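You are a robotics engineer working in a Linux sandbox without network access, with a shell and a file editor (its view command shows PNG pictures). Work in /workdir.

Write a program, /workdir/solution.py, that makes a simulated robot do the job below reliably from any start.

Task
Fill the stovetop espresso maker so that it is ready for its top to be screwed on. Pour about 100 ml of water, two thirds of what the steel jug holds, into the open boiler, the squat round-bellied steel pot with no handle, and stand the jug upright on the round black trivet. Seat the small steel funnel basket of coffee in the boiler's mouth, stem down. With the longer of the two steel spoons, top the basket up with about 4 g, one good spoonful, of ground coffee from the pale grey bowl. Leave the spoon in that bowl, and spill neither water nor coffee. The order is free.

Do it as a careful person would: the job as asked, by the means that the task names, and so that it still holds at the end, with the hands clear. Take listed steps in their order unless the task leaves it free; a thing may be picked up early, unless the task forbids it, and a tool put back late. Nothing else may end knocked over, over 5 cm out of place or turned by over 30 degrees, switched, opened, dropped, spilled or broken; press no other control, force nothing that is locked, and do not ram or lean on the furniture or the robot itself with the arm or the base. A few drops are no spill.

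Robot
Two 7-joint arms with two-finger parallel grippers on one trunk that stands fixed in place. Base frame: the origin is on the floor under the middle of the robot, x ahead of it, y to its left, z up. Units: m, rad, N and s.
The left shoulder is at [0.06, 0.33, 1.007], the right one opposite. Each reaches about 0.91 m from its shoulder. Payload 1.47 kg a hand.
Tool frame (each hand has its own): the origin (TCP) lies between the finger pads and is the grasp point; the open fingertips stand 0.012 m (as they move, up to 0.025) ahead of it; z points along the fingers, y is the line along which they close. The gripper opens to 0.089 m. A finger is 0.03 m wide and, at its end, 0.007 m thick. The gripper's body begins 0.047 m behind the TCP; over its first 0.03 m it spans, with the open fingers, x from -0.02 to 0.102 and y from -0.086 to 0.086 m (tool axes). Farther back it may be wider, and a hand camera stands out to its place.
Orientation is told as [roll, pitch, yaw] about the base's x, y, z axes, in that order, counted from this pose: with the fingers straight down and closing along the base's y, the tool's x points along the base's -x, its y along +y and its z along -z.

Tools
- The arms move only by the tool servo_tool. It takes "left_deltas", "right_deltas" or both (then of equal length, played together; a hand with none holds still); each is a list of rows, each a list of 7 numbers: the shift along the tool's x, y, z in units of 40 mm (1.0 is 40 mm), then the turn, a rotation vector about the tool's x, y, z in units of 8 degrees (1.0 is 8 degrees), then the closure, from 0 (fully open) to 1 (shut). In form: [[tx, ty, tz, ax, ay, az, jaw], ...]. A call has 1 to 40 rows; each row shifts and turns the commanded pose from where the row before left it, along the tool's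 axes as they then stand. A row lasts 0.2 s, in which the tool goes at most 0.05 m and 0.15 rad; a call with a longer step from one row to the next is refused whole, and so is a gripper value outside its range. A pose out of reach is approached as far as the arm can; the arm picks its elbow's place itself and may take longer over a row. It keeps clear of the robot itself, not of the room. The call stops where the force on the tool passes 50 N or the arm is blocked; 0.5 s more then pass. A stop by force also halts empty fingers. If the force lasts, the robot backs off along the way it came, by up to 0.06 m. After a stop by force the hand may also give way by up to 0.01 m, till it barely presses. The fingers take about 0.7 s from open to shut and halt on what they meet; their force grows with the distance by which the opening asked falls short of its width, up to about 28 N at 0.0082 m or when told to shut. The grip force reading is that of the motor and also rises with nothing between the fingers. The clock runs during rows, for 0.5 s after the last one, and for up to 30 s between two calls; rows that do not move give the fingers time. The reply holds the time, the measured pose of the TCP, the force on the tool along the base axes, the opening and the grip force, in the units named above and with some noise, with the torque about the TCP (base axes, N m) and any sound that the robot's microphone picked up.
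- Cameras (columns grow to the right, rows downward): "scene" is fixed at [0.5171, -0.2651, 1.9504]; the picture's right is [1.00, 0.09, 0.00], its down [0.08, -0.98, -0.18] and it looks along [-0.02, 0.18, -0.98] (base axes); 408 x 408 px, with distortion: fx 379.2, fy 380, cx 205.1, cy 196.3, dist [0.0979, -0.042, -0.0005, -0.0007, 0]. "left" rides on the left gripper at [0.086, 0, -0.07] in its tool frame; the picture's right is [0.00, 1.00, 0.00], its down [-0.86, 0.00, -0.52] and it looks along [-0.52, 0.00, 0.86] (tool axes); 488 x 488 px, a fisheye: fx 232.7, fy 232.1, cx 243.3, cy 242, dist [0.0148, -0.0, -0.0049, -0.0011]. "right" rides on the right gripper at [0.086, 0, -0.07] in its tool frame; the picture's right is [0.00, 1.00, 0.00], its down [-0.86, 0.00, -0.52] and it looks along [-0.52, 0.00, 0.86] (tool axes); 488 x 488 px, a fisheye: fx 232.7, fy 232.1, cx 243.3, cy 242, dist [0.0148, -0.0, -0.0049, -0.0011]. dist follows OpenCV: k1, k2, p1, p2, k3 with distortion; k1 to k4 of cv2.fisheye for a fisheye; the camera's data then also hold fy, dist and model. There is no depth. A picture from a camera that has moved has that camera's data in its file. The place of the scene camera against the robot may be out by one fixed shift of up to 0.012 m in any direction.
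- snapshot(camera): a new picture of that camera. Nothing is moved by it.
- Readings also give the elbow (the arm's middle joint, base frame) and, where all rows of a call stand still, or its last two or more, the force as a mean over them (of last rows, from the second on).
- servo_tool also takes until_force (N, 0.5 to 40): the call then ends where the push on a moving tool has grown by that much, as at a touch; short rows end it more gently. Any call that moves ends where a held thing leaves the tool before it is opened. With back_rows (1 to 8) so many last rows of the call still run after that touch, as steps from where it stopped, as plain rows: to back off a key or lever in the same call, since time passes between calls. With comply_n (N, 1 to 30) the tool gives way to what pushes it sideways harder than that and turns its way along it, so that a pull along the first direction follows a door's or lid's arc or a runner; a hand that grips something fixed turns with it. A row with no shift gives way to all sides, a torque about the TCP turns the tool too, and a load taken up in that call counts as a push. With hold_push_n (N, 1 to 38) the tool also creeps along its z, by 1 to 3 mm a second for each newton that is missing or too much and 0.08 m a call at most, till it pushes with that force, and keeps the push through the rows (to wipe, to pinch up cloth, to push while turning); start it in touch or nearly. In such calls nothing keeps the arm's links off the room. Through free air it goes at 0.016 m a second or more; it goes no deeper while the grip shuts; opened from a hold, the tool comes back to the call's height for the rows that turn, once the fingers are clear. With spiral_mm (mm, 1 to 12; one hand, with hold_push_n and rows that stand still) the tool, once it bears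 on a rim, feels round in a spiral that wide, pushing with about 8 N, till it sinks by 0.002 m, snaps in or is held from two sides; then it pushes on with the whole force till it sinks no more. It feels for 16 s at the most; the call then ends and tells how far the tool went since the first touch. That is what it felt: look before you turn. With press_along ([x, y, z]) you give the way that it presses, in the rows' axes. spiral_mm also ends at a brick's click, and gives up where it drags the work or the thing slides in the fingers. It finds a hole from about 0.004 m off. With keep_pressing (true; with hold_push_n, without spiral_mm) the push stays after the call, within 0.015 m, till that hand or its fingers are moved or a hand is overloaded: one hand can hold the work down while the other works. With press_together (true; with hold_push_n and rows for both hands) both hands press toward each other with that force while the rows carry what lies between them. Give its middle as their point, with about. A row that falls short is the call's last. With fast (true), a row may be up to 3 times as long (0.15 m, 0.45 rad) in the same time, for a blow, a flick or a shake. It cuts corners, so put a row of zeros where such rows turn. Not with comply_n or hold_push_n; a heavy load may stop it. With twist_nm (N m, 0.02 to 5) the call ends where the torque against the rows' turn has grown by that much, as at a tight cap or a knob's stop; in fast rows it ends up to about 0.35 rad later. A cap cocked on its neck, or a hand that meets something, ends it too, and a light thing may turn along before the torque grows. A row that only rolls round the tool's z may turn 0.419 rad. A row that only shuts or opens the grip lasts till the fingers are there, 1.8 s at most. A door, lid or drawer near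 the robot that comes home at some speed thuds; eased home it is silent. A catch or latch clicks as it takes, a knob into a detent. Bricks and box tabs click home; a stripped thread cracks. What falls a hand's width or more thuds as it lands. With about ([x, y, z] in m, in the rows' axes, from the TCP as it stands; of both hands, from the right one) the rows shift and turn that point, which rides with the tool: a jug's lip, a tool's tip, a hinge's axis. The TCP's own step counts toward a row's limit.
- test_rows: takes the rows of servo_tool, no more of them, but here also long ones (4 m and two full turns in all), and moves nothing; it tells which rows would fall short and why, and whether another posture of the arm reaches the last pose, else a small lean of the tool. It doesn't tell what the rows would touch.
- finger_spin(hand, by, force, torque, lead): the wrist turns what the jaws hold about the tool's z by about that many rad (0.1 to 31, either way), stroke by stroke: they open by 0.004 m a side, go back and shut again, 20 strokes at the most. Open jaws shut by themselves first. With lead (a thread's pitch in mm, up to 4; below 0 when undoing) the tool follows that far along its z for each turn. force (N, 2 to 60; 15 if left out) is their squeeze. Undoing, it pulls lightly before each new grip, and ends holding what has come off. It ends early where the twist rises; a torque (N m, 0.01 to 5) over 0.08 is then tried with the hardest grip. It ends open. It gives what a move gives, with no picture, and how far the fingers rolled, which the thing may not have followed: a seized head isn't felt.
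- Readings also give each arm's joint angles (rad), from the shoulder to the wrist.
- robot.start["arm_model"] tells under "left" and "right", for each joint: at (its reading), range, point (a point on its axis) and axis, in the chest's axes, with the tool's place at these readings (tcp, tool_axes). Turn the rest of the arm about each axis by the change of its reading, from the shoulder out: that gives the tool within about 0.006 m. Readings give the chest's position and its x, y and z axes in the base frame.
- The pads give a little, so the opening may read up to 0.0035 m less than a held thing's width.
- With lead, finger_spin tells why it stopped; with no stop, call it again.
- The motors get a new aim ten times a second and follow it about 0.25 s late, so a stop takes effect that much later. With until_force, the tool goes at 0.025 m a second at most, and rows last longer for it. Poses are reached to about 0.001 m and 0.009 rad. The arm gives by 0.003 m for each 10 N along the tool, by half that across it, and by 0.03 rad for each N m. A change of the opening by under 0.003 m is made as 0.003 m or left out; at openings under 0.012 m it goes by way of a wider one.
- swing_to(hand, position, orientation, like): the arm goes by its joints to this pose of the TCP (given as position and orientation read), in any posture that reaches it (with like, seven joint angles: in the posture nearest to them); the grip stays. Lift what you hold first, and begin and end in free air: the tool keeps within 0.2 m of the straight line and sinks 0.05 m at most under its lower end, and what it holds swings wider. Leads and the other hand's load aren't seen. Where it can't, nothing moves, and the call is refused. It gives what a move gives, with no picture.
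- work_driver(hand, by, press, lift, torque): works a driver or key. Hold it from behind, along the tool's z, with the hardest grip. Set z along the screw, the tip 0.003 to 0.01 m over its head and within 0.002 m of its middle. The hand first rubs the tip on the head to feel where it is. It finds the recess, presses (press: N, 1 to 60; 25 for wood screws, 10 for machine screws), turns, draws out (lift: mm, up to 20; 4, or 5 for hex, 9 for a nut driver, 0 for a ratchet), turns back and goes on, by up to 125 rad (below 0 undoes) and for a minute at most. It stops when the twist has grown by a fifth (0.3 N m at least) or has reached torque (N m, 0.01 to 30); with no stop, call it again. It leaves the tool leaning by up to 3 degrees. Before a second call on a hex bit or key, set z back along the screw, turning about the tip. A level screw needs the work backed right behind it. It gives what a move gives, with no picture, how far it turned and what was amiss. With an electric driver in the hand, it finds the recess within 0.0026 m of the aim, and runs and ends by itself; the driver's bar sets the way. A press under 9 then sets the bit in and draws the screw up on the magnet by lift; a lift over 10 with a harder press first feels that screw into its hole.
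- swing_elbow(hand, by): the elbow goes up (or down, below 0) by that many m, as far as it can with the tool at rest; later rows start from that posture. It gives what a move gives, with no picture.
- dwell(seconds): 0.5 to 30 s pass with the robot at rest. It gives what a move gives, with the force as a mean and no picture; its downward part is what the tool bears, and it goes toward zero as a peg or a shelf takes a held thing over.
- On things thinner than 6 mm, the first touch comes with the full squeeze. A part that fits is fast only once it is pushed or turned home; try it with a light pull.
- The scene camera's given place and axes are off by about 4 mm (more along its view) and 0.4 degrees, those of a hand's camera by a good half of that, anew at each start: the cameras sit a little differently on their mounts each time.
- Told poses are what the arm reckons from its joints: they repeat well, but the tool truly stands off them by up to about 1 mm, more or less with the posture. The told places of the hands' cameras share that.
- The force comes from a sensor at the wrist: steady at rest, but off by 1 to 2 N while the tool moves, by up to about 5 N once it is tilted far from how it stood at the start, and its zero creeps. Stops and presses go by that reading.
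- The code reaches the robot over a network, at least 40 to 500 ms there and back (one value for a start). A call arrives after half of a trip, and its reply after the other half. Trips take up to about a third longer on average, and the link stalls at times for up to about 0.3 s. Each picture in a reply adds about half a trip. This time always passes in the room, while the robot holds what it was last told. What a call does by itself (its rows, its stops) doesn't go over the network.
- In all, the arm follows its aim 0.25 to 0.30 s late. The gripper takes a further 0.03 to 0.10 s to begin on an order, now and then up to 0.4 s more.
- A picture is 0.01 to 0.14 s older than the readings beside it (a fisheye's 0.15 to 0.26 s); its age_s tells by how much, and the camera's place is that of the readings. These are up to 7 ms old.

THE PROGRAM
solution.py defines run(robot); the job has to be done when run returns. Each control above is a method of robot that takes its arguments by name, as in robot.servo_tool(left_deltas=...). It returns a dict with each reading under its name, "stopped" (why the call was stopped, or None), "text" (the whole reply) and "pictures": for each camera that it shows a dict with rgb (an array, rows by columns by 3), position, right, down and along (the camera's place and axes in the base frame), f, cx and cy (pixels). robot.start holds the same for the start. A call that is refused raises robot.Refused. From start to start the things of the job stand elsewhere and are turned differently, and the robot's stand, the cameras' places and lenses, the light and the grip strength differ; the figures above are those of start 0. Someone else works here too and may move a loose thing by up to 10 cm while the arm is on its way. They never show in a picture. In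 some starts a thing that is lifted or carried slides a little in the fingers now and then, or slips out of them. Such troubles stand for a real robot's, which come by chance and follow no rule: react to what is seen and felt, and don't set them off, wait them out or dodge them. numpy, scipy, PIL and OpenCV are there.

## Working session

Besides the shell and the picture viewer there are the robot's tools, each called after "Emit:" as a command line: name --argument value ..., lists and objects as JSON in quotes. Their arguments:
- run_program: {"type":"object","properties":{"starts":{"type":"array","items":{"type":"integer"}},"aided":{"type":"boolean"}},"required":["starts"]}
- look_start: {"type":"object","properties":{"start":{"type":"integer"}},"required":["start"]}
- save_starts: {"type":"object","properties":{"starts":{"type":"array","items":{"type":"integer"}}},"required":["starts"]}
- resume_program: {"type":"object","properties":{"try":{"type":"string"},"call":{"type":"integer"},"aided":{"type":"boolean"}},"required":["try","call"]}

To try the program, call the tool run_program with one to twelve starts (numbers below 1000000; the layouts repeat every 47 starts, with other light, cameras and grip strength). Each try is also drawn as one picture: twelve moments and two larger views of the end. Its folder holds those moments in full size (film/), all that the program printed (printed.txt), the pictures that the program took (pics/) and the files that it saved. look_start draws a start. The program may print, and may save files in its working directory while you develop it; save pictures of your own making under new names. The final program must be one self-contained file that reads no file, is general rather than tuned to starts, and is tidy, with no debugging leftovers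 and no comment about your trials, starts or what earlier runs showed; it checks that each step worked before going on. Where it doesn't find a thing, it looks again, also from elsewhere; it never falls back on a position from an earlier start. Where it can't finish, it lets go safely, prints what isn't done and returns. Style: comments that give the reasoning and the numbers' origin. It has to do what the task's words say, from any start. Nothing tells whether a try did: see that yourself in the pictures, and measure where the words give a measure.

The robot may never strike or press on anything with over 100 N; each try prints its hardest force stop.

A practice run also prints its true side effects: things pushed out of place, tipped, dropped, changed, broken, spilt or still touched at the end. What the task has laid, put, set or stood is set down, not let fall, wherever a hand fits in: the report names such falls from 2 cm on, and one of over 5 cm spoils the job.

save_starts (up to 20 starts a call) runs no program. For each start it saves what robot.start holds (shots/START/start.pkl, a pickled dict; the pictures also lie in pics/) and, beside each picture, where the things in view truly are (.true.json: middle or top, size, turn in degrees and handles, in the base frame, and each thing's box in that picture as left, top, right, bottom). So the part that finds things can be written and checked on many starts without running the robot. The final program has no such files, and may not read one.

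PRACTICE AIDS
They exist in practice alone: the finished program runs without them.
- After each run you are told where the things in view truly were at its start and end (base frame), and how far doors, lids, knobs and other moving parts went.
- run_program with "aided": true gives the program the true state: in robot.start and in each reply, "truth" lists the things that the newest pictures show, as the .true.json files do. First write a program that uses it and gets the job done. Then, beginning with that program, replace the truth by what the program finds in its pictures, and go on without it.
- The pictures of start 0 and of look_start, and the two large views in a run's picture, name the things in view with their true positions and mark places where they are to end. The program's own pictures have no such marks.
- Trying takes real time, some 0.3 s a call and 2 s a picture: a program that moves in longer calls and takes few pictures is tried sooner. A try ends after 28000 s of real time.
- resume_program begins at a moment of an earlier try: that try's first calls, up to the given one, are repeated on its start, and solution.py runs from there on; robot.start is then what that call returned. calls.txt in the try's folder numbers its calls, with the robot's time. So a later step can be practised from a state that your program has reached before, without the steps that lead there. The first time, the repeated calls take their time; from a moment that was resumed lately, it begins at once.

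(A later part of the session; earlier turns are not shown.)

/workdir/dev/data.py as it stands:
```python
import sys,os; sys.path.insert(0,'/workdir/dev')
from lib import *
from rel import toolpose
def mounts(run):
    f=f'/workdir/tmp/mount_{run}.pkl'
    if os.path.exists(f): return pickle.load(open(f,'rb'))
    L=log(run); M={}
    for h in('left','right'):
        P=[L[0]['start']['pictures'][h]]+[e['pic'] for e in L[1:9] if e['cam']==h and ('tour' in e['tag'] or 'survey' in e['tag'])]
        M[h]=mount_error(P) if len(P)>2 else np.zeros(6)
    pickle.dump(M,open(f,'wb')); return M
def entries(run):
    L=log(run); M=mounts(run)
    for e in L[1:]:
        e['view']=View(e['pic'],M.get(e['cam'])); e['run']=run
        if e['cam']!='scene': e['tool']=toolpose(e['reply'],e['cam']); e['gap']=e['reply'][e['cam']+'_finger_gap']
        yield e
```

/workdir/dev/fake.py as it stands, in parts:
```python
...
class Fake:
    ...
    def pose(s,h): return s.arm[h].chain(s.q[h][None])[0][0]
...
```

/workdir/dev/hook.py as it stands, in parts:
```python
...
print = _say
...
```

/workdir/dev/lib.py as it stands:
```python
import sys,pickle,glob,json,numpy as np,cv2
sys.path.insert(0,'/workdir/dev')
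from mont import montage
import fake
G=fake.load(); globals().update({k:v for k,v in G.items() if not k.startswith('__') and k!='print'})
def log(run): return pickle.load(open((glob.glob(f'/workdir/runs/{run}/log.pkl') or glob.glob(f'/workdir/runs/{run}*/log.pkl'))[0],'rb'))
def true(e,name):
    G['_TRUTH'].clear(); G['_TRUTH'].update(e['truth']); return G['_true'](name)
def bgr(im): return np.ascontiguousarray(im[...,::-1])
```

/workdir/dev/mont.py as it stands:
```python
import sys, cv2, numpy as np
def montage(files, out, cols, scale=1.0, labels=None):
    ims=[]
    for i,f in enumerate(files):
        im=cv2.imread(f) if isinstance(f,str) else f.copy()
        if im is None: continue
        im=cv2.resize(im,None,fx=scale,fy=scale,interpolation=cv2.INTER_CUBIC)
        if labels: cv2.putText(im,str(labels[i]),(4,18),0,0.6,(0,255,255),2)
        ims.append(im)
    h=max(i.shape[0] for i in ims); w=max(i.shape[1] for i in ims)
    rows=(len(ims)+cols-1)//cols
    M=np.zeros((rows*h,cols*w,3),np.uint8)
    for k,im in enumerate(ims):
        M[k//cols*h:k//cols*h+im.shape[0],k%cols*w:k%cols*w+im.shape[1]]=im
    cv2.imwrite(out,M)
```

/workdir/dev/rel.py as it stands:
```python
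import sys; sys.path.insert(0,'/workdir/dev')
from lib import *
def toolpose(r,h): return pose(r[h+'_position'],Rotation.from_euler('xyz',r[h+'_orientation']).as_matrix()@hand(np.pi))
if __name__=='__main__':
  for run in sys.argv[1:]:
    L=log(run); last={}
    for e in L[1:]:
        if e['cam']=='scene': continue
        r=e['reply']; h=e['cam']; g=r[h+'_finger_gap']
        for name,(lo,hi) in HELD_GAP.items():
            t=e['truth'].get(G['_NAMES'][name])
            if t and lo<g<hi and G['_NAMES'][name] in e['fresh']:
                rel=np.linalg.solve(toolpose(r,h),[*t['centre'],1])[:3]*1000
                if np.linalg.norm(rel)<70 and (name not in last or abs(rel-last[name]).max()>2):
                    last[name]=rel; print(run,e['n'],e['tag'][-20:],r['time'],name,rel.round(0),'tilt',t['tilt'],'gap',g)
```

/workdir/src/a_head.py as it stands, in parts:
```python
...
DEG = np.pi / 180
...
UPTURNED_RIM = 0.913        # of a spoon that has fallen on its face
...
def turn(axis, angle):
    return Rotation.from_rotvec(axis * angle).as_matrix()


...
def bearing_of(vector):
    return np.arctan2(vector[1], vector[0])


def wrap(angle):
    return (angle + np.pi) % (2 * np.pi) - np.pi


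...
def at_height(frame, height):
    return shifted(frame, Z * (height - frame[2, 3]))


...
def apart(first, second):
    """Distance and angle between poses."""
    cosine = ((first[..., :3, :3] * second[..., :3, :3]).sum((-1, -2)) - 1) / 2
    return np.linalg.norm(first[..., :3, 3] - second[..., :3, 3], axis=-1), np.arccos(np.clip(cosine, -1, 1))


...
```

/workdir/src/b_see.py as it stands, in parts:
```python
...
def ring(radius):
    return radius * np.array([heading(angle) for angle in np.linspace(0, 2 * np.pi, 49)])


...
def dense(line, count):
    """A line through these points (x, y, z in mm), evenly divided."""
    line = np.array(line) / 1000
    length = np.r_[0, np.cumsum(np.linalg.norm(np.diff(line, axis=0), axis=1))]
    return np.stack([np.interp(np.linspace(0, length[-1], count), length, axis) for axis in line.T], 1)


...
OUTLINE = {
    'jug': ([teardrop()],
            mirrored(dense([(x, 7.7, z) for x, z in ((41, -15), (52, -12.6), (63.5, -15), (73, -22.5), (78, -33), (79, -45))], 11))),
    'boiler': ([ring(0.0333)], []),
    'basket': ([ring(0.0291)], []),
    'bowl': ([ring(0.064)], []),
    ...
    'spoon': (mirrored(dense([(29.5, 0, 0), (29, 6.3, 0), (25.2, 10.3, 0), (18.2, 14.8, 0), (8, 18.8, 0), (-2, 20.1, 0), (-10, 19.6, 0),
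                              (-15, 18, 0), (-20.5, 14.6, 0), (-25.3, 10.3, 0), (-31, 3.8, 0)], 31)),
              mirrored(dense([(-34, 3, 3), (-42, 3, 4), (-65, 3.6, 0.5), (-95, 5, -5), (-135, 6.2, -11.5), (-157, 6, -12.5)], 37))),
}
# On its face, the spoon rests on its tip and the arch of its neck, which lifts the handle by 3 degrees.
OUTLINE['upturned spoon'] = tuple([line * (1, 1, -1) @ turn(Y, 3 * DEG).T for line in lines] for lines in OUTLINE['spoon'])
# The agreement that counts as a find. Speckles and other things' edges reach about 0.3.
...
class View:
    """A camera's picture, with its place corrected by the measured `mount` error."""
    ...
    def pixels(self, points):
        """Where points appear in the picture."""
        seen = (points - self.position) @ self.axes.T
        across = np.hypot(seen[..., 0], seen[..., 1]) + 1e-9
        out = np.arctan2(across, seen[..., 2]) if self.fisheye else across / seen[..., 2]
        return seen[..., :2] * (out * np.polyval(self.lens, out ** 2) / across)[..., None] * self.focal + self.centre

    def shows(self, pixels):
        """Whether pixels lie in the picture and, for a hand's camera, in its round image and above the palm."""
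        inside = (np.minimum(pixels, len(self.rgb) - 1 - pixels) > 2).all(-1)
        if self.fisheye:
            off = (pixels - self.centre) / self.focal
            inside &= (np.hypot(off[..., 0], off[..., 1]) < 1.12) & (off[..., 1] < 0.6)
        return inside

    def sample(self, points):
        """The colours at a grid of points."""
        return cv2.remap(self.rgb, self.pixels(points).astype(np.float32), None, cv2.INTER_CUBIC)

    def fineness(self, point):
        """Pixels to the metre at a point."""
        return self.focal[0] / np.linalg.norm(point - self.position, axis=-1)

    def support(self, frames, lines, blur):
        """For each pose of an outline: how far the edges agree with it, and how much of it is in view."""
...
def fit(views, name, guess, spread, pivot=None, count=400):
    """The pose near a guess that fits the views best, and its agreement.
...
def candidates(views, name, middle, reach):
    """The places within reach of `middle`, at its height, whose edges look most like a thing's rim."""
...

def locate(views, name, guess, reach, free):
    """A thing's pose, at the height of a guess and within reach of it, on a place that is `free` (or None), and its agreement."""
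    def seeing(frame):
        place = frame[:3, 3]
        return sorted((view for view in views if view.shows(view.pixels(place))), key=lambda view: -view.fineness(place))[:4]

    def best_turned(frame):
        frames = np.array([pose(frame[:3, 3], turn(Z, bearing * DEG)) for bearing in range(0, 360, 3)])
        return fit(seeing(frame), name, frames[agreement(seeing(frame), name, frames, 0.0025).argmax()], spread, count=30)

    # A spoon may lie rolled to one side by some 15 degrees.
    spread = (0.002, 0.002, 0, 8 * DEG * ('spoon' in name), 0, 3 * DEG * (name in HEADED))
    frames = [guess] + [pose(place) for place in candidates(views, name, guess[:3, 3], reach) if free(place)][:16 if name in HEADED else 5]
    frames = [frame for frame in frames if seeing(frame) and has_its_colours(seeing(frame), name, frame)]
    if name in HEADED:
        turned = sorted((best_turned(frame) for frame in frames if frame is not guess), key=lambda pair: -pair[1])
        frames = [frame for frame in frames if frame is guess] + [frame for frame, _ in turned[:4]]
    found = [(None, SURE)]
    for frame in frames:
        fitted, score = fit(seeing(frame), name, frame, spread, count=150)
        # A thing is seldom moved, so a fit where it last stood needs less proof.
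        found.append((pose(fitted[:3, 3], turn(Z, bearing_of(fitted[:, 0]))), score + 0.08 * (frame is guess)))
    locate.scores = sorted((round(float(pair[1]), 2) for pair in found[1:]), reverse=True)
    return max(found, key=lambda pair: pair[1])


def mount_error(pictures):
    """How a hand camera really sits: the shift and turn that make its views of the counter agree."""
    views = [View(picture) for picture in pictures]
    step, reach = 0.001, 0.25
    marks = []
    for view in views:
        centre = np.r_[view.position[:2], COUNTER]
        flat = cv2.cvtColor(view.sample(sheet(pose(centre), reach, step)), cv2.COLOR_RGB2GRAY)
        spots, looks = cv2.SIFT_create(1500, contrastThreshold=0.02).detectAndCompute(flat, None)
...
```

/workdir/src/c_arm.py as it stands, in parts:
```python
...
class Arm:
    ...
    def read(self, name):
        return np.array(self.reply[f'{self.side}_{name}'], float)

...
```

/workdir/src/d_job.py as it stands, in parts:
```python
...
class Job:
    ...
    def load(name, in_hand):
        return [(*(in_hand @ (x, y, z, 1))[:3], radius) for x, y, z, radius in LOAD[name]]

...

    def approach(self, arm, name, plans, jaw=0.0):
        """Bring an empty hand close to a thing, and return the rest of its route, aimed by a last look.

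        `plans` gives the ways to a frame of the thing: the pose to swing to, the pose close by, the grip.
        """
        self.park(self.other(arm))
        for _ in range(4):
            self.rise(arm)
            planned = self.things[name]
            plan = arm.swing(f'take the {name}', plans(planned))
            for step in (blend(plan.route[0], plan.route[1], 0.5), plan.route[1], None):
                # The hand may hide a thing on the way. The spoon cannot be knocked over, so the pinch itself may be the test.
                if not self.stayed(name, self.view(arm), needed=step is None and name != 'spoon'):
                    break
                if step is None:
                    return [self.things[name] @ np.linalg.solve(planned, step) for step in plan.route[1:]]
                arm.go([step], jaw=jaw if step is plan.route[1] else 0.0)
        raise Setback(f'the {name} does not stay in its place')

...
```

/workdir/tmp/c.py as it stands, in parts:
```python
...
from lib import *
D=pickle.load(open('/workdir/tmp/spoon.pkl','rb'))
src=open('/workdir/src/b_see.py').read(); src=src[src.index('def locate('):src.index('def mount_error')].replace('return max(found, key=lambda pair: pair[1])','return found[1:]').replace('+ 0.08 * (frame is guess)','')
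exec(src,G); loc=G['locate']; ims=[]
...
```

View /workdir/tmp/m.png

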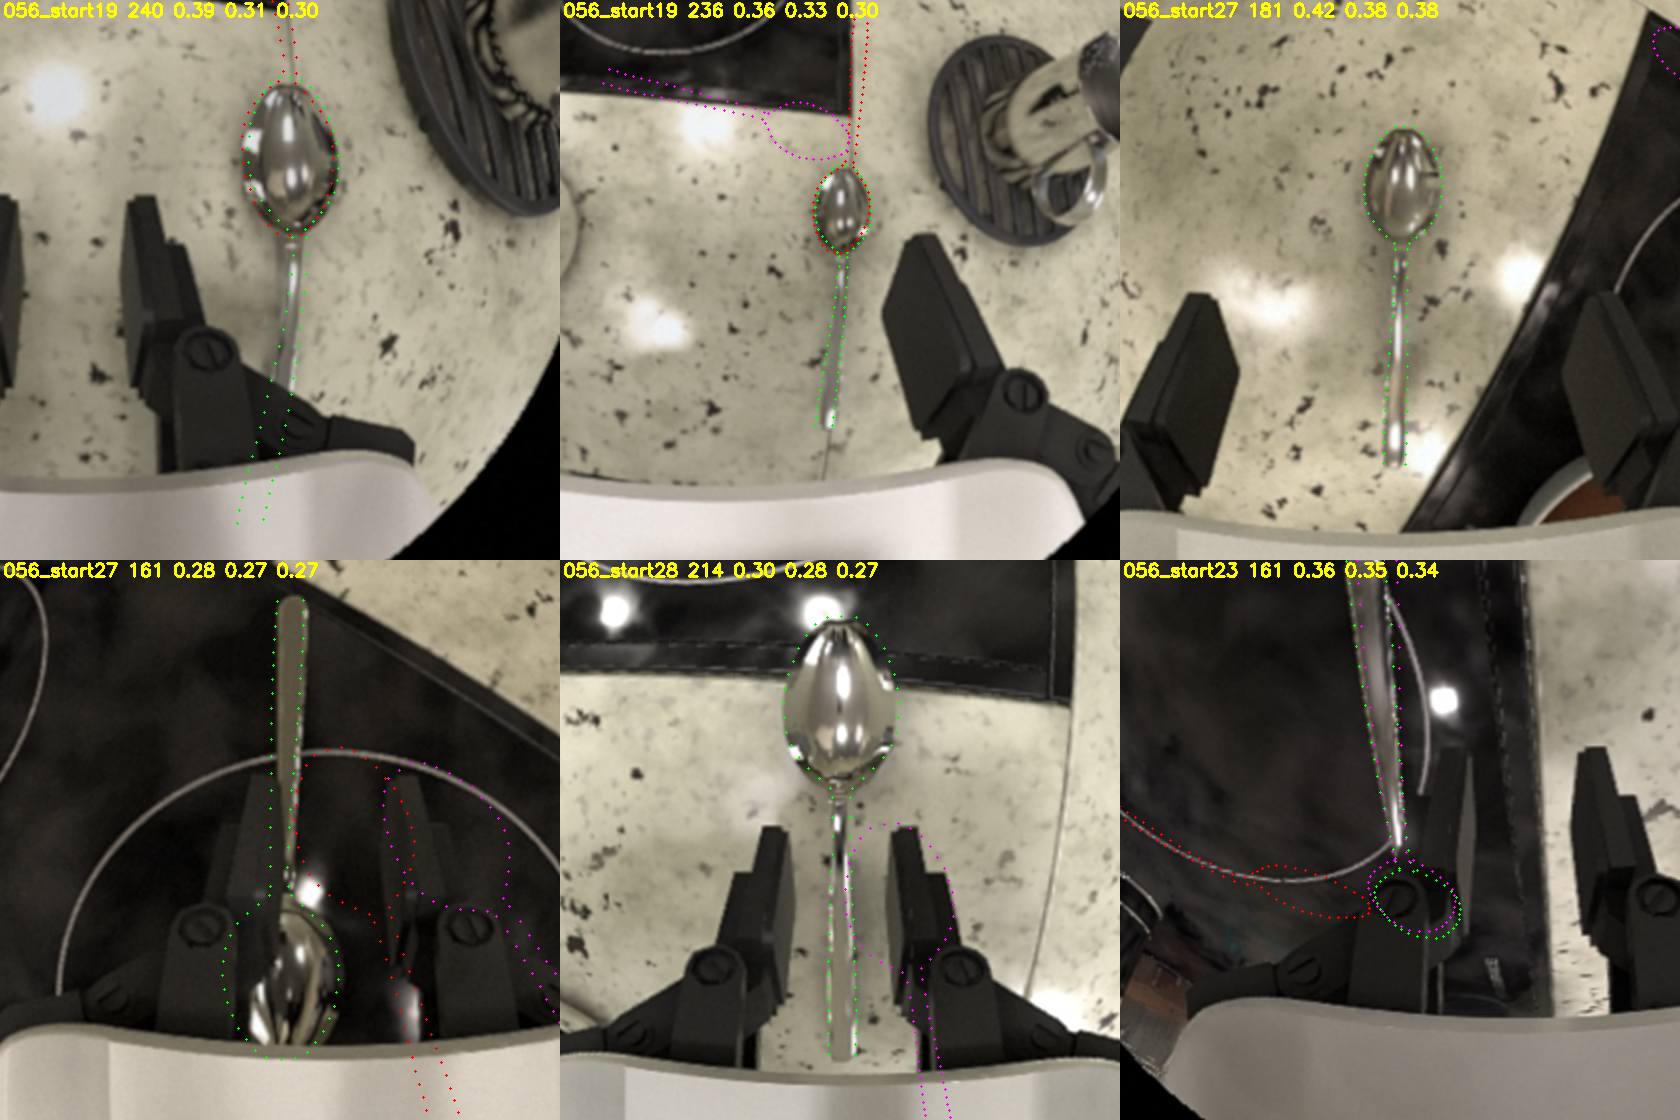

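```bash
cd /workdir; python - <<'P'
p='src/b_see.py'; s=open(p).read()
s=s.replace("(-31, 3.8, 0)], 31))","(-31, 3.8, 0)], 25))").replace("(-157, 6, -12.5)], 37))","(-157, 6, -12.5)], 25))")
open(p,'w').write(s)
P
cat > tmp/a.py <<'P'
import sys; sys.path.insert(0,'/workdir/dev')
from lib import *
D=pickle.load(open('/workdir/tmp/spoon.pkl','rb'))
src=open('/workdir/src/b_see.py').read(); src=src[src.index('def locate('):src.index('def mount_error')].replace('return max(found, key=lambda pair: pair[1])','return found[1:]').replace('+ 0.08 * (frame is guess)','').replace('pose(fitted[:3, 3], turn(Z, bearing_of(fitted[:, 0])))','fitted').replace('turned[:4]','turned[:8]').replace('))[:4]','))[:6]')
exec(src,G); loc=G['locate']
rng=np.random.default_rng(0); out=[]
k=int(sys.argv[1])
def parts(views,name,f):
    p=f[:3,3]; V=sorted((v for v in views if v.shows(v.pixels(p))),key=lambda v:-v.fineness(p))[:6]
    L=sum(OUTLINE[name],[]); sg=-1 if name!='spoon' else 1
    extra=[dense([(-157,-5,-12.5*sg),(-159.5,0,-12.5*sg),(-157,5,-12.5*sg)],5)]+[dense([(-168,y,-12.5*sg),(-215,y,-12.5*sg)],10) for y in(-6,6)]
    return np.array([[ [v.fineness(p),*[x[0] for x in v.support(f[None],[l],0.001)]] for l in L+extra] for v in V])
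def run(views,d,reach,kind):
    T=d['T']; name='upturned spoon' if d['truth']['tilt']>100 else 'spoon'
    if name!='spoon': T=at_height(T,UPTURNED_RIM)
    def free(place): return 0.25<place[0]<0.97 and abs(place[1])<0.55 and all(np.linalg.norm(P[:2,3]-place[:2])>0.055 for n,P in d['all'].items() if P is not None and n not in('spoon','trivet'))
    g=T if reach<0.3 else T
    F=loc(views,name,g,reach+0.05*(reach<0.3),free)
    def good(f): return apart(f,T)[0]<0.012 and abs(wrap(bearing_of(f[:,0])-bearing_of(T[:,0])))<0.15
    out.append((kind,d['run'],d['n'],d['truth']['tilt'],d['truth']['centre'][2],[(good(f),s,parts(views,name,f)) for f,s in F]))
A=[d for d in D if 'approach' in d['tag']]
for d in A[k::2]:
    v=View(d['pic'],d['mount'])
    if v.shows(v.pixels(d['T'][:3,3])): run([v],d,0.13,'one')
Ts=[d for d in D if 'tour' in d['tag']]; groups=[]
for d in Ts:
    if groups and groups[-1][-1]['run']==d['run'] and d['n']-groups[-1][-1]['n']<8 and len(groups[-1])<6: groups[-1].append(d)
    else: groups.append([d])
for g in groups[k::2]: run([View(d['pic'],d['mount']) for d in g],g[0],0.5,'survey%d'%len(g))
pickle.dump(out,open(f'/workdir/tmp/o{k}.pkl','wb'))
P
cat > tmp/b.py <<'P'
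import pickle,numpy as np
O=sum((pickle.load(open(f'/workdir/tmp/o{k}.pkl','rb')) for k in(0,1)),[])
def P(p,n=6):
    p=p[:n]; w=p[...,0]; return (w*p[...,1]).sum(0)/np.maximum((w*p[...,2]).sum(0),0.6*w.max(0))
def gm(x): return np.exp(np.log(np.clip(x,0.02,1)).mean())
V={'mean':lambda p:P(p)[:4].mean(),'mean4v':lambda p:P(p,4)[:4].mean(),'min2':lambda p:min(P(p)[:2].mean(),P(p)[2:4].mean()),'gm2':lambda p:gm([P(p)[:2].mean(),P(p)[2:4].mean()]),'gm4':lambda p:gm(P(p)[:4]),'min4':lambda p:P(p)[:4].min(),
 'head':lambda p:P(p)[:2].mean(),'head2':lambda p:(2*P(p)[:2].mean()+P(p)[2:4].mean())/3,
 'mean+tail':lambda p:(P(p)[:4].sum()+0.5*P(p)[4])/4.5,'mean-ext':lambda p:P(p)[:4].mean()-0.25*P(p)[5:7].clip(0).mean(),'gm4-ext':lambda p:gm(P(p)[:4])-0.25*P(p)[5:7].clip(0).mean(),'gm4+tail':lambda p:gm(P(p)[:4])*0.88+0.12*P(p)[4]}
for kind in('one','survey'):
    R=[o for o in O if o[0].startswith(kind)]; print(kind,len(R),'true among candidates',sum(any(g for g,_,_ in o[5][1:]) for o in R))
    for nm,f in V.items():
        a=np.array([(max([f(p) for g,s,p in o[5] if g],default=0),max([f(p) for g,s,p in o[5] if not g],default=0)) for o in R])
        print('  %-10s'%nm,'true',np.percentile(a[:,0],[0,3,10,50]).round(2),'false',np.percentile(a[:,1],[50,90,97,100]).round(2),'margin',np.percentile(a[:,0]-a[:,1],[0,3,10,50]).round(2))
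P
export OMP_NUM_THREADS=1; time (python -W ignore tmp/a.py 0 & python -W ignore tmp/a.py 1; wait); python tmp/b.py
```

```text
one 101 true among candidates 91
  mean       true [0.3  0.32 0.36 0.46] false [0.31 0.36 0.39 0.41] margin [-0.07 -0.03  0.01  0.16]
  mean4v     true [0.3  0.32 0.36 0.46] false [0.31 0.36 0.39 0.41] margin [-0.07 -0.03  0.01  0.16]
  min2       true [0.1  0.15 0.3  0.4 ] false [0.28 0.33 0.36 0.39] margin [-0.22 -0.13  0.01  0.13]
  gm2        true [0.23 0.27 0.36 0.46] false [0.3  0.36 0.39 0.41] margin [-0.12 -0.04  0.01  0.17]
  gm4        true [0.23 0.26 0.35 0.45] false [0.29 0.34 0.35 0.39] margin [-0.12 -0.03  0.05  0.17]
  min4       true [0.04 0.12 0.21 0.36] false [0.23 0.26 0.28 0.33] margin [-0.16 -0.12 -0.02  0.13]
  head       true [0.22 0.29 0.36 0.45] false [0.35 0.39 0.42 0.46] margin [-0.16 -0.07 -0.    0.1 ]
  head2      true [0.3  0.35 0.37 0.45] false [0.3  0.36 0.39 0.4 ] margin [-0.06 -0.03  0.05  0.15]
  mean+tail  true [0.27 0.28 0.33 0.43] false [0.27 0.33 0.35 0.36] margin [-0.08 -0.03  0.03  0.16]
  mean-ext   true [0.3  0.32 0.36 0.46] false [0.3  0.35 0.39 0.41] margin [-0.05 -0.03  0.04  0.17]
  gm4-ext    true [0.23 0.26 0.35 0.45] false [0.28 0.33 0.34 0.39] margin [-0.12 -0.03  0.05  0.17]
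  gm4+tail   true [0.2  0.23 0.31 0.42] false [0.26 0.3  0.32 0.34] margin [-0.1  -0.03  0.04  0.16]
survey 49 true among candidates 49
  mean       true [0.35 0.37 0.39 0.47] false [0.31 0.35 0.35 0.36] margin [0.02 0.05 0.08 0.15]
  mean4v     true [0.34 0.36 0.39 0.47] false [0.31 0.35 0.35 0.36] margin [0.02 0.05 0.08 0.15]
  min2       true [0.29 0.32 0.36 0.4 ] false [0.27 0.29 0.31 0.32] margin [-0.03  0.04  0.08  0.14]
  gm2        true [0.35 0.37 0.39 0.46] false [0.3  0.34 0.34 0.35] margin [0.02 0.07 0.09 0.16]
  gm4        true [0.34 0.36 0.39 0.46] false [0.3  0.34 0.34 0.35] margin [0.02 0.06 0.08 0.15]
  min4       true [0.27 0.27 0.29 0.37] false [0.24 0.27 0.28 0.29] margin [0.   0.02 0.06 0.12]
  head       true [0.29 0.32 0.36 0.4 ] false [0.3  0.36 0.37 0.41] margin [-0.06 -0.01  0.04  0.1 ]
  head2      true [0.33 0.36 0.38 0.44] false [0.29 0.33 0.33 0.36] margin [0.01 0.06 0.09 0.15]
  mean+tail  true [0.34 0.35 0.38 0.44] false [0.27 0.32 0.33 0.34] margin [0.05 0.07 0.09 0.16]
  mean-ext   true [0.34 0.34 0.35 0.46] false [0.29 0.33 0.35 0.36] margin [0.02 0.02 0.05 0.16]
  gm4-ext    true [0.33 0.34 0.35 0.45] false [0.28 0.32 0.33 0.35] margin [0.02 0.02 0.04 0.16]
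  gm4+tail   true [0.33 0.35 0.37 0.43] false [0.26 0.31 0.32 0.32] margin [0.05 0.08 0.09 0.17]
real	3m58.407s
user	6m59.277s
sys	0m5.903s
```

```bash
cd /workdir; cat > tmp/c.py <<'P'
import sys; sys.path.insert(0,'/workdir/dev')
from lib import *
D=pickle.load(open('/workdir/tmp/spoon.pkl','rb'))
def contrast(views,place):
    V=sorted((v for v in views if v.shows(v.pixels(place))),key=lambda v:-v.fineness(place))[:4]
    if not V: return 0
    out=[]
    for v in V:
        pts=place+np.array([ring(r) for r in(0.007,0.014,0.036,0.042)]); c=v.sample(pts).astype(float).mean(-1)+10
        ok=v.shows(v.pixels(pts)).all(0)
        out.append(np.abs(np.log(c[:2,None]/c[None,2:])).min(1).mean(0)[ok])
    out=np.concatenate(out)
    return np.median(out) if len(out) else 0
res={'one':[],'survey':[]}
def run(views,d,reach,kind):
    T=d['T']; name='upturned spoon' if d['truth']['tilt']>100 else 'spoon'
    if name!='spoon': T=at_height(T,UPTURNED_RIM)
    def free(place): return 0.25<place[0]<0.97 and abs(place[1])<0.55 and all(np.linalg.norm(P[:2,3]-place[:2])>0.055 for n,P in d['all'].items() if P is not None and n not in('spoon','trivet'))
    C=[p for p in candidates(views,name,T[:3,3],reach) if free(p)][:60]
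    ds=np.array([np.linalg.norm(p-T[:3,3]) for p in C]); cs=np.array([contrast(views,p) for p in C])
    rank=int(np.argmax(ds<0.008)) if (ds<0.008).any() else 99
    res[kind].append((d['run'],d['n'],contrast(views,T[:3,3]),rank,cs[ds>0.03][:16],(cs[:rank]>0.1).sum()))
for d in [d for d in D if 'approach' in d['tag']]:
    v=View(d['pic'],d['mount'])
    if v.shows(v.pixels(d['T'][:3,3])): run([v],d,0.15,'one')
Ts=[d for d in D if 'tour' in d['tag']]; groups=[]
for d in Ts:
    if groups and groups[-1][-1]['run']==d['run'] and d['n']-groups[-1][-1]['n']<8 and len(groups[-1])<6: groups[-1].append(d)
    else: groups.append([d])
for g in groups: run([View(d['pic'],d['mount']) for d in g],g[0],0.5,'survey')
for k,R in res.items():
    t=np.array([r[2] for r in R]); f=np.concatenate([r[4] for r in R])
    print(k,'true',np.percentile(t,[0,3,10,25,50]).round(2),'false',np.percentile(f,[25,50,75,90,97]).round(2))
    print('  low',[(r[0],r[1],round(r[2],2)) for r in sorted(R,key=lambda r:r[2])[:6]])
    print('  ranks',[(r[0][-2:],r[1],r[3],int(r[5])) for r in R if r[3]>2])
P
time python -W ignore tmp/c.py
```

```text
one true [0.24 0.28 0.35 0.47 0.94] false [0.19 0.28 0.42 0.74 1.17]
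  low [('056_start23', 161, np.float64(0.24)), ('054_start10', 205, np.float64(0.27)), ('054_start10', 203, np.float64(0.27)), ('056_start27', 183, np.float64(0.28)), ('054_start10', 207, np.float64(0.28)), ('056_start27', 181, np.float64(0.31))]
  ranks [('t8', 180, 8, 8), ('t8', 212, 6, 6), ('t9', 225, 9, 9), ('19', 238, 5, 4), ('19', 292, 11, 10), ('19', 294, 14, 14), ('19', 296, 4, 3), ('23', 161, 3, 3), ('27', 161, 99, 57), ('28', 212, 4, 3), ('28', 214, 4, 3)]
survey true [0.28 0.3  0.36 0.53 0.87] false [0.17 0.23 0.32 0.42 0.58]
  low [('056_start19', 264, np.float64(0.28)), ('056_start19', 208, np.float64(0.28)), ('056_start19', 306, np.float64(0.33)), ('056_start19', 194, np.float64(0.35)), ('056_start19', 278, np.float64(0.36)), ('056_start19', 250, np.float64(0.36))]
  ranks [('19', 264, 4, 4)]
real	3m13.206s
user	3m6.648s
sys	0m4.204s
```

```bash
cd /workdir; cat > tmp/c.py <<'P'
import sys,os; sys.path.insert(0,'/workdir/dev')
from data import *
for d in sorted(glob.glob('/workdir/runs/05[469]_start*')):
    run=os.path.basename(d); E=[e for e in entries(run) if e.get('in_hand',[0])[0]=='spoon' and 'scoop/deliver' in e['tag']]
    for e in E[:1]:
        F=e['tool']@e['in_hand'][1]; sp=(0.002,0.001,0.001,8*DEG,2*DEG,2*DEG); v=e['view']
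        def hs(f):
            f,s=fit([v],'spoon',f,sp,count=150); return '%.2f/%.2f'%(s,v.support(f[None],OUTLINE['spoon'][0],0.001)[0][0])
        print(run,e['n'],hs(F),'| displaced',[hs(F@pose(x*X)) for x in(-0.015,0.015,0.04,0.07)])
P
time python -W ignore tmp/c.py
```

```text
054_start10 216 0.46/0.47 | displaced ['0.26/0.14', '0.20/0.11', '0.08/-0.03', '0.12/0.07']
054_start24 193 0.51/0.58 | displaced ['0.25/0.17', '0.27/0.27', '0.07/-0.03', '0.06/-0.01']
054_start25 216 0.49/0.57 | displaced ['0.24/0.16', '0.27/0.25', '0.12/-0.02', '0.11/-0.06']
054_start8 245 0.41/0.48 | displaced ['0.23/0.17', '0.19/0.18', '0.12/-0.02', '0.15/0.07']
054_start9 257 0.51/0.56 | displaced ['0.29/0.19', '0.27/0.21', '0.15/-0.02', '0.16/0.07']
056_start14 197 0.46/0.49 | displaced ['0.25/0.14', '0.26/0.18', '0.09/-0.06', '0.07/-0.00']
056_start15 188 0.41/0.41 | displaced ['0.27/0.19', '0.26/0.20', '0.10/-0.01', '0.08/-0.04']
056_start16 248 0.47/0.51 | displaced ['0.23/0.13', '0.29/0.24', '0.15/0.03', '0.09/-0.01']
056_start18 198 0.44/0.04 | displaced ['0.40/0.01', '0.36/0.00', '0.23/0.00', '0.19/0.00']
056_start19 333 0.41/0.47 | displaced ['0.21/0.14', '0.20/0.20', '0.06/-0.07', '0.09/-0.00']
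056_start20 212 0.48/0.56 | displaced ['0.24/0.20', '0.27/0.26', '0.14/0.01', '0.11/0.03']
056_start23 193 0.49/0.57 | displaced ['0.25/0.16', '0.22/0.17', '0.15/-0.01', '0.12/0.04']
056_start26 188 0.46/0.46 | displaced ['0.31/0.23', '0.27/0.20', '0.11/-0.06', '0.10/0.00']
056_start27 192 0.49/0.55 | displaced ['0.25/0.16', '0.23/0.17', '0.13/-0.04', '0.16/0.06']
056_start28 223 0.41/0.45 | displaced ['0.21/0.10', '0.27/0.27', '0.06/-0.05', '0.10/0.02']
056_start30 203 0.43/0.41 | displaced ['0.27/0.14', '0.28/0.22', '0.13/-0.01', '0.14/-0.02']
059_start14 39 0.46/0.49 | displaced ['0.25/0.16', '0.28/0.21', '0.11/-0.03', '0.09/0.02']
059_start20 65 0.50/0.57 | displaced ['0.21/0.15', '0.28/0.27', '0.07/0.01', '0.07/0.03']
059_start24 96 0.48/0.52 | displaced ['0.26/0.18', '0.31/0.27', '0.08/-0.09', '0.14/0.04']
059_start26 39 0.43/0.42 | displaced ['0.31/0.22', '0.16/0.04', '0.11/-0.05', '0.07/-0.07']
059_start28 65 0.52/0.50 | displaced ['0.27/0.08', '0.38/0.28', '0.16/-0.02', '0.14/0.05']
059_start30 39 0.45/0.42 | displaced ['0.29/0.14', '0.28/0.20', '0.12/-0.01', '0.14/0.00']
real	0m10.962s
user	0m8.573s
sys	0m0.750s
```

```bash
cd /workdir; cat > tmp/c.py <<'P'
import sys,os; sys.path.insert(0,'/workdir/dev')
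from data import *
ims=[]
for d in sorted(glob.glob('/workdir/runs/05[69]_start*')):
    run=os.path.basename(d); A=list(entries(run)); E=[e for e in A if e.get('in_hand',[0])[0]=='spoon' and 'scoop/deliver' in e['tag']]; C=[e for e in A if e['tag'].endswith('scoop/inspect')]
    if not C: continue
    s=''
    for e in (E[0],E[-1],C[0]):
        F=e['tool']@e['in_hand'][1]; v=e['view']
        f,sc=fit([v],'spoon',F,(0.003,0.001,0,8*DEG,0,0),count=300); r=np.linalg.solve(F,f)
        s+=' | x %4.1f y %4.1f roll %3.0f (%.2f)'%(r[0,3]*1000,r[1,3]*1000,np.arcsin(r[2,1])/DEG,sc)
    t=e['truth']['spoon']; c=np.linalg.solve(F,np.r_[t['centre'],1])[:3]-(-0.065,0,-0.005)
    # silhouette fit against the coffee
    from scipy.optimize import least_squares
    im=cv2.GaussianBlur(v.rgb.astype(np.float32),(0,0),0.6); red=(im[...,0]-im[...,2])/(im.sum(-1)+20)
    L=OUTLINE['spoon'][0]; line=np.vstack([L[0][:0:-1],L[1]]); nr=np.cross(np.gradient(line,axis=0),Z); nr/=np.linalg.norm(nr,axis=1,keepdims=True); nr*=np.sign((nr*line).sum(1))[:,None]
    offs=np.arange(-4,4.01,0.2)/1000; P=(line[:,None]+offs[None,:,None]*nr[:,None])@f[:3,:3].T+f[:3,3]; px=v.pixels(P)
    R=map_coordinates(red,(px[...,1],px[...,0]),order=1); ok=(R[:,-5:].min(1)>0.15)
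    idx=np.array([np.flatnonzero(r<0.6*r[-5:].mean()).max() if (r<0.6*r[-5:].mean()).any() else 0 for r in R]); ok&=(idx>0)
    obs=px[np.arange(len(px)),idx][ok]; n2=(px[:,-1]-px[:,0])[ok]; n2/=np.linalg.norm(n2,axis=1,keepdims=True)
    def res(p): return ((v.pixels((line[ok]+p/1000)@f[:3,:3].T+f[:3,3])-obs)*n2).sum(1)
    o=least_squares(res,np.zeros(3),loss='soft_l1',f_scale=0.5); h=(np.linalg.solve(F,f)@np.r_[o.x/1000,1])[:3]*1000
    print(run[4:],s,'| true centre',(c*1000).round(1),'tilt',t['tilt']-40,'| sil',h.round(1),ok.sum(),'rms %.1f'%np.sqrt((o.fun**2).mean()))
P
time python -W ignore tmp/c.py
```

```text
start14  | x  0.3 y -1.5 roll  -2 (0.46) | x  7.6 y -1.6 roll -10 (0.31) | x -0.7 y -1.7 roll   3 (0.34) | true centre [ 1.4  1.  -0.1] tilt 5 | sil [ 0.4 -1.4 -3.5] 29 rms 0.7
start15  | x -0.5 y -1.1 roll  -1 (0.40) | x -1.1 y -0.3 roll   3 (0.29) | x  0.0 y -0.5 roll  -1 (0.36) | true centre [-0.   0.5  0. ] tilt 0 | sil [ 0.2 -0.1 -1.8] 45 rms 1.2
start16  | x -0.2 y -1.2 roll   4 (0.46) | x -0.1 y -1.1 roll   5 (0.31) | x  0.2 y -1.0 roll   3 (0.34) | true centre [ 0.  -0.3 -0.1] tilt 1 | sil [ 2.1 -0.6 -2.8] 30 rms 0.6
start19  | x -0.2 y -1.3 roll -14 (0.40) | x -1.0 y -1.3 roll -15 (0.29) | x -0.5 y -0.9 roll -13 (0.31) | true centre [ 2.5  0.2 -1.9] tilt 1 | sil [ 2.  -1.3 -2.6] 33 rms 0.9
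start20  | x  0.2 y -1.1 roll   4 (0.47) | x -0.5 y -0.9 roll   2 (0.33) | x  0.8 y -1.1 roll  -2 (0.34) | true centre [ 1.7 -0.4  0.6] tilt 0 | sil [ 3.  -0.5 -1.5] 33 rms 0.9
start23  | x -0.1 y  0.2 roll  13 (0.49) | x  0.5 y -0.4 roll   2 (0.40) | x  0.0 y -0.2 roll   6 (0.39) | true centre [ 1.6  1.4 -1.4] tilt 2 | sil [ 1.6  0.3 -3.5] 31 rms 0.8
start26  | x -0.5 y -0.4 roll   2 (0.45) | x -0.7 y -0.6 roll   0 (0.34) | x -0.4 y -0.1 roll   1 (0.34) | true centre [-0.4  0.4  0.2] tilt 0 | sil [ 2.7  0.5 -3.3] 32 rms 0.9
start27  | x -0.4 y  0.4 roll -12 (0.48) | x -1.8 y  0.4 roll  -8 (0.40) | x -2.0 y  0.4 roll  -9 (0.37) | true centre [ 1.6  1.  -1.4] tilt 0 | sil [-0.6  0.  -2.7] 30 rms 1.0
start28  | x  2.4 y -0.5 roll   0 (0.39) | x  3.1 y -0.9 roll  -1 (0.41) | x  2.1 y -1.0 roll  -0 (0.35) | true centre [ 5.9 -0.  -0.9] tilt 0 | sil [ 3.2 -1.   0.8] 27 rms 0.4
start30  | x -2.2 y -1.8 roll   4 (0.42) | x -0.9 y -1.6 roll   7 (0.38) | x -2.4 y -1.3 roll   3 (0.34) | true centre [-1.1  0.3  0.4] tilt 1 | sil [-0.1 -1.2 -1.8] 29 rms 0.7
start14  | x -0.3 y -1.0 roll  -0 (0.45) | x  4.6 y -1.4 roll   9 (0.31) | x -0.3 y -1.6 roll   1 (0.36) | true centre [ 1.1  0.2 -0.1] tilt 2 | sil [ 0.7 -1.1 -2. ] 29 rms 1.1
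start20  | x -0.9 y -1.1 roll   5 (0.48) | x -1.2 y -1.4 roll   0 (0.30) | x -0.3 y -1.2 roll   5 (0.44) | true centre [ 1.3 -0.1 -0.2] tilt 0 | sil [ 0.3 -1.5 -0.1] 40 rms 0.8
start26  | x -1.4 y -0.3 roll   1 (0.42) | x -0.9 y  0.0 roll   0 (0.32) | x -0.5 y  0.1 roll   1 (0.35) | true centre [-0.3  0.8 -0.7] tilt 0 | sil [ 1.   0.4 -1.6] 35 rms 1.1
start28  | x  0.6 y  0.2 roll   0 (0.50) | x  2.3 y  0.0 roll  -3 (0.39) | x  0.5 y -0.2 roll  -0 (0.33) | true centre [5.  0.4 0. ] tilt 0 | sil [ 2.1 -0.5  0.4] 25 rms 0.7
start30  | x -1.8 y -0.8 roll   3 (0.45) | x -1.1 y -1.1 roll   1 (0.44) | x -0.6 y -1.0 roll  -1 (0.36) | true centre [ 0.5  0.4 -0.2] tilt 0 | sil [ 1.1 -0.4 -2.1] 29 rms 0.7
real	0m9.922s
user	0m9.167s
sys	0m0.232s
```

```bash
cd /workdir; cat > tmp/c.py <<'P'
import re,glob,numpy as np
from collections import defaultdict
S=defaultdict(list)
for f in glob.glob('/workdir/runs/05[469]_*/out.txt'):
    for l in open(f):
        m=re.match(r'  find (\d+) (\S+) (\w+) (.*) \[(.*)\]',l)
        if not m: continue
        sc=[float(x) for x in m[5].split(',') if x]; kind='survey' if 'tour' in m[2] or 'survey' in m[2] else m[2].split('/')[-2 if 'inspect' not in m[2] else 0]
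        mv=re.search(r'moved ([\d.]+)',m[4]); bonus=0.08*(kind!='survey')
        S[(m[3],kind)].append((sc[0]-bonus if sc else 0,'NONE' in m[4],f.split('/')[-2],m[1]))
for k,v in sorted(S.items()):
    a=np.array([x[0] for x in v]); print(k,len(v),'none',sum(x[1] for x in v),np.percentile(a,[0,5,25,50]).round(2))
P
python tmp/c.py
```

```text
('basket', 'lift_basket') 59 none 0 [0.62 0.65 0.67 0.7 ]
('basket', 'survey') 30 none 0 [0.53 0.53 0.59 0.64]
('boiler', '_pour_dump') 10 none 0 [0.49 0.49 0.52 0.56]
('boiler', '_run_module_as_main') 28 none 0 [0.44 0.48 0.55 0.57]
('boiler', 'lodge_basket') 16 none 0 [0.3  0.39 0.48 0.55]
('boiler', 'pour') 17 none 0 [0.46 0.51 0.55 0.56]
('boiler', 'survey') 44 none 3 [0.28 0.36 0.42 0.52]
('boiler', 'tip_in') 15 none 0 [0.62 0.64 0.67 0.67]
('bowl', 'leave_spoon') 15 none 0 [0.39 0.4  0.44 0.47]
('bowl', 'scoop') 20 none 0 [0.43 0.45 0.49 0.51]
('bowl', 'survey') 42 none 0 [0.56 0.6  0.62 0.64]
('jug', '_run_module_as_main') 17 none 0 [0.44 0.45 0.47 0.47]
('jug', 'lift_jug') 51 none 0 [0.4  0.45 0.48 0.5 ]
('jug', 'survey') 41 none 2 [0.3  0.38 0.41 0.47]
('jug', 'turn_jug') 42 none 0 [0.43 0.46 0.48 0.51]
('spoon', 'lift_spoon') 118 none 9 [0.14 0.25 0.4  0.45]
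('spoon', 'survey') 50 none 14 [0.31 0.32 0.36 0.47]
('trivet', 'stand_jug') 17 none 0 [0.43 0.47 0.51 0.55]
('trivet', 'survey') 42 none 0 [0.45 0.48 0.53 0.56]
```

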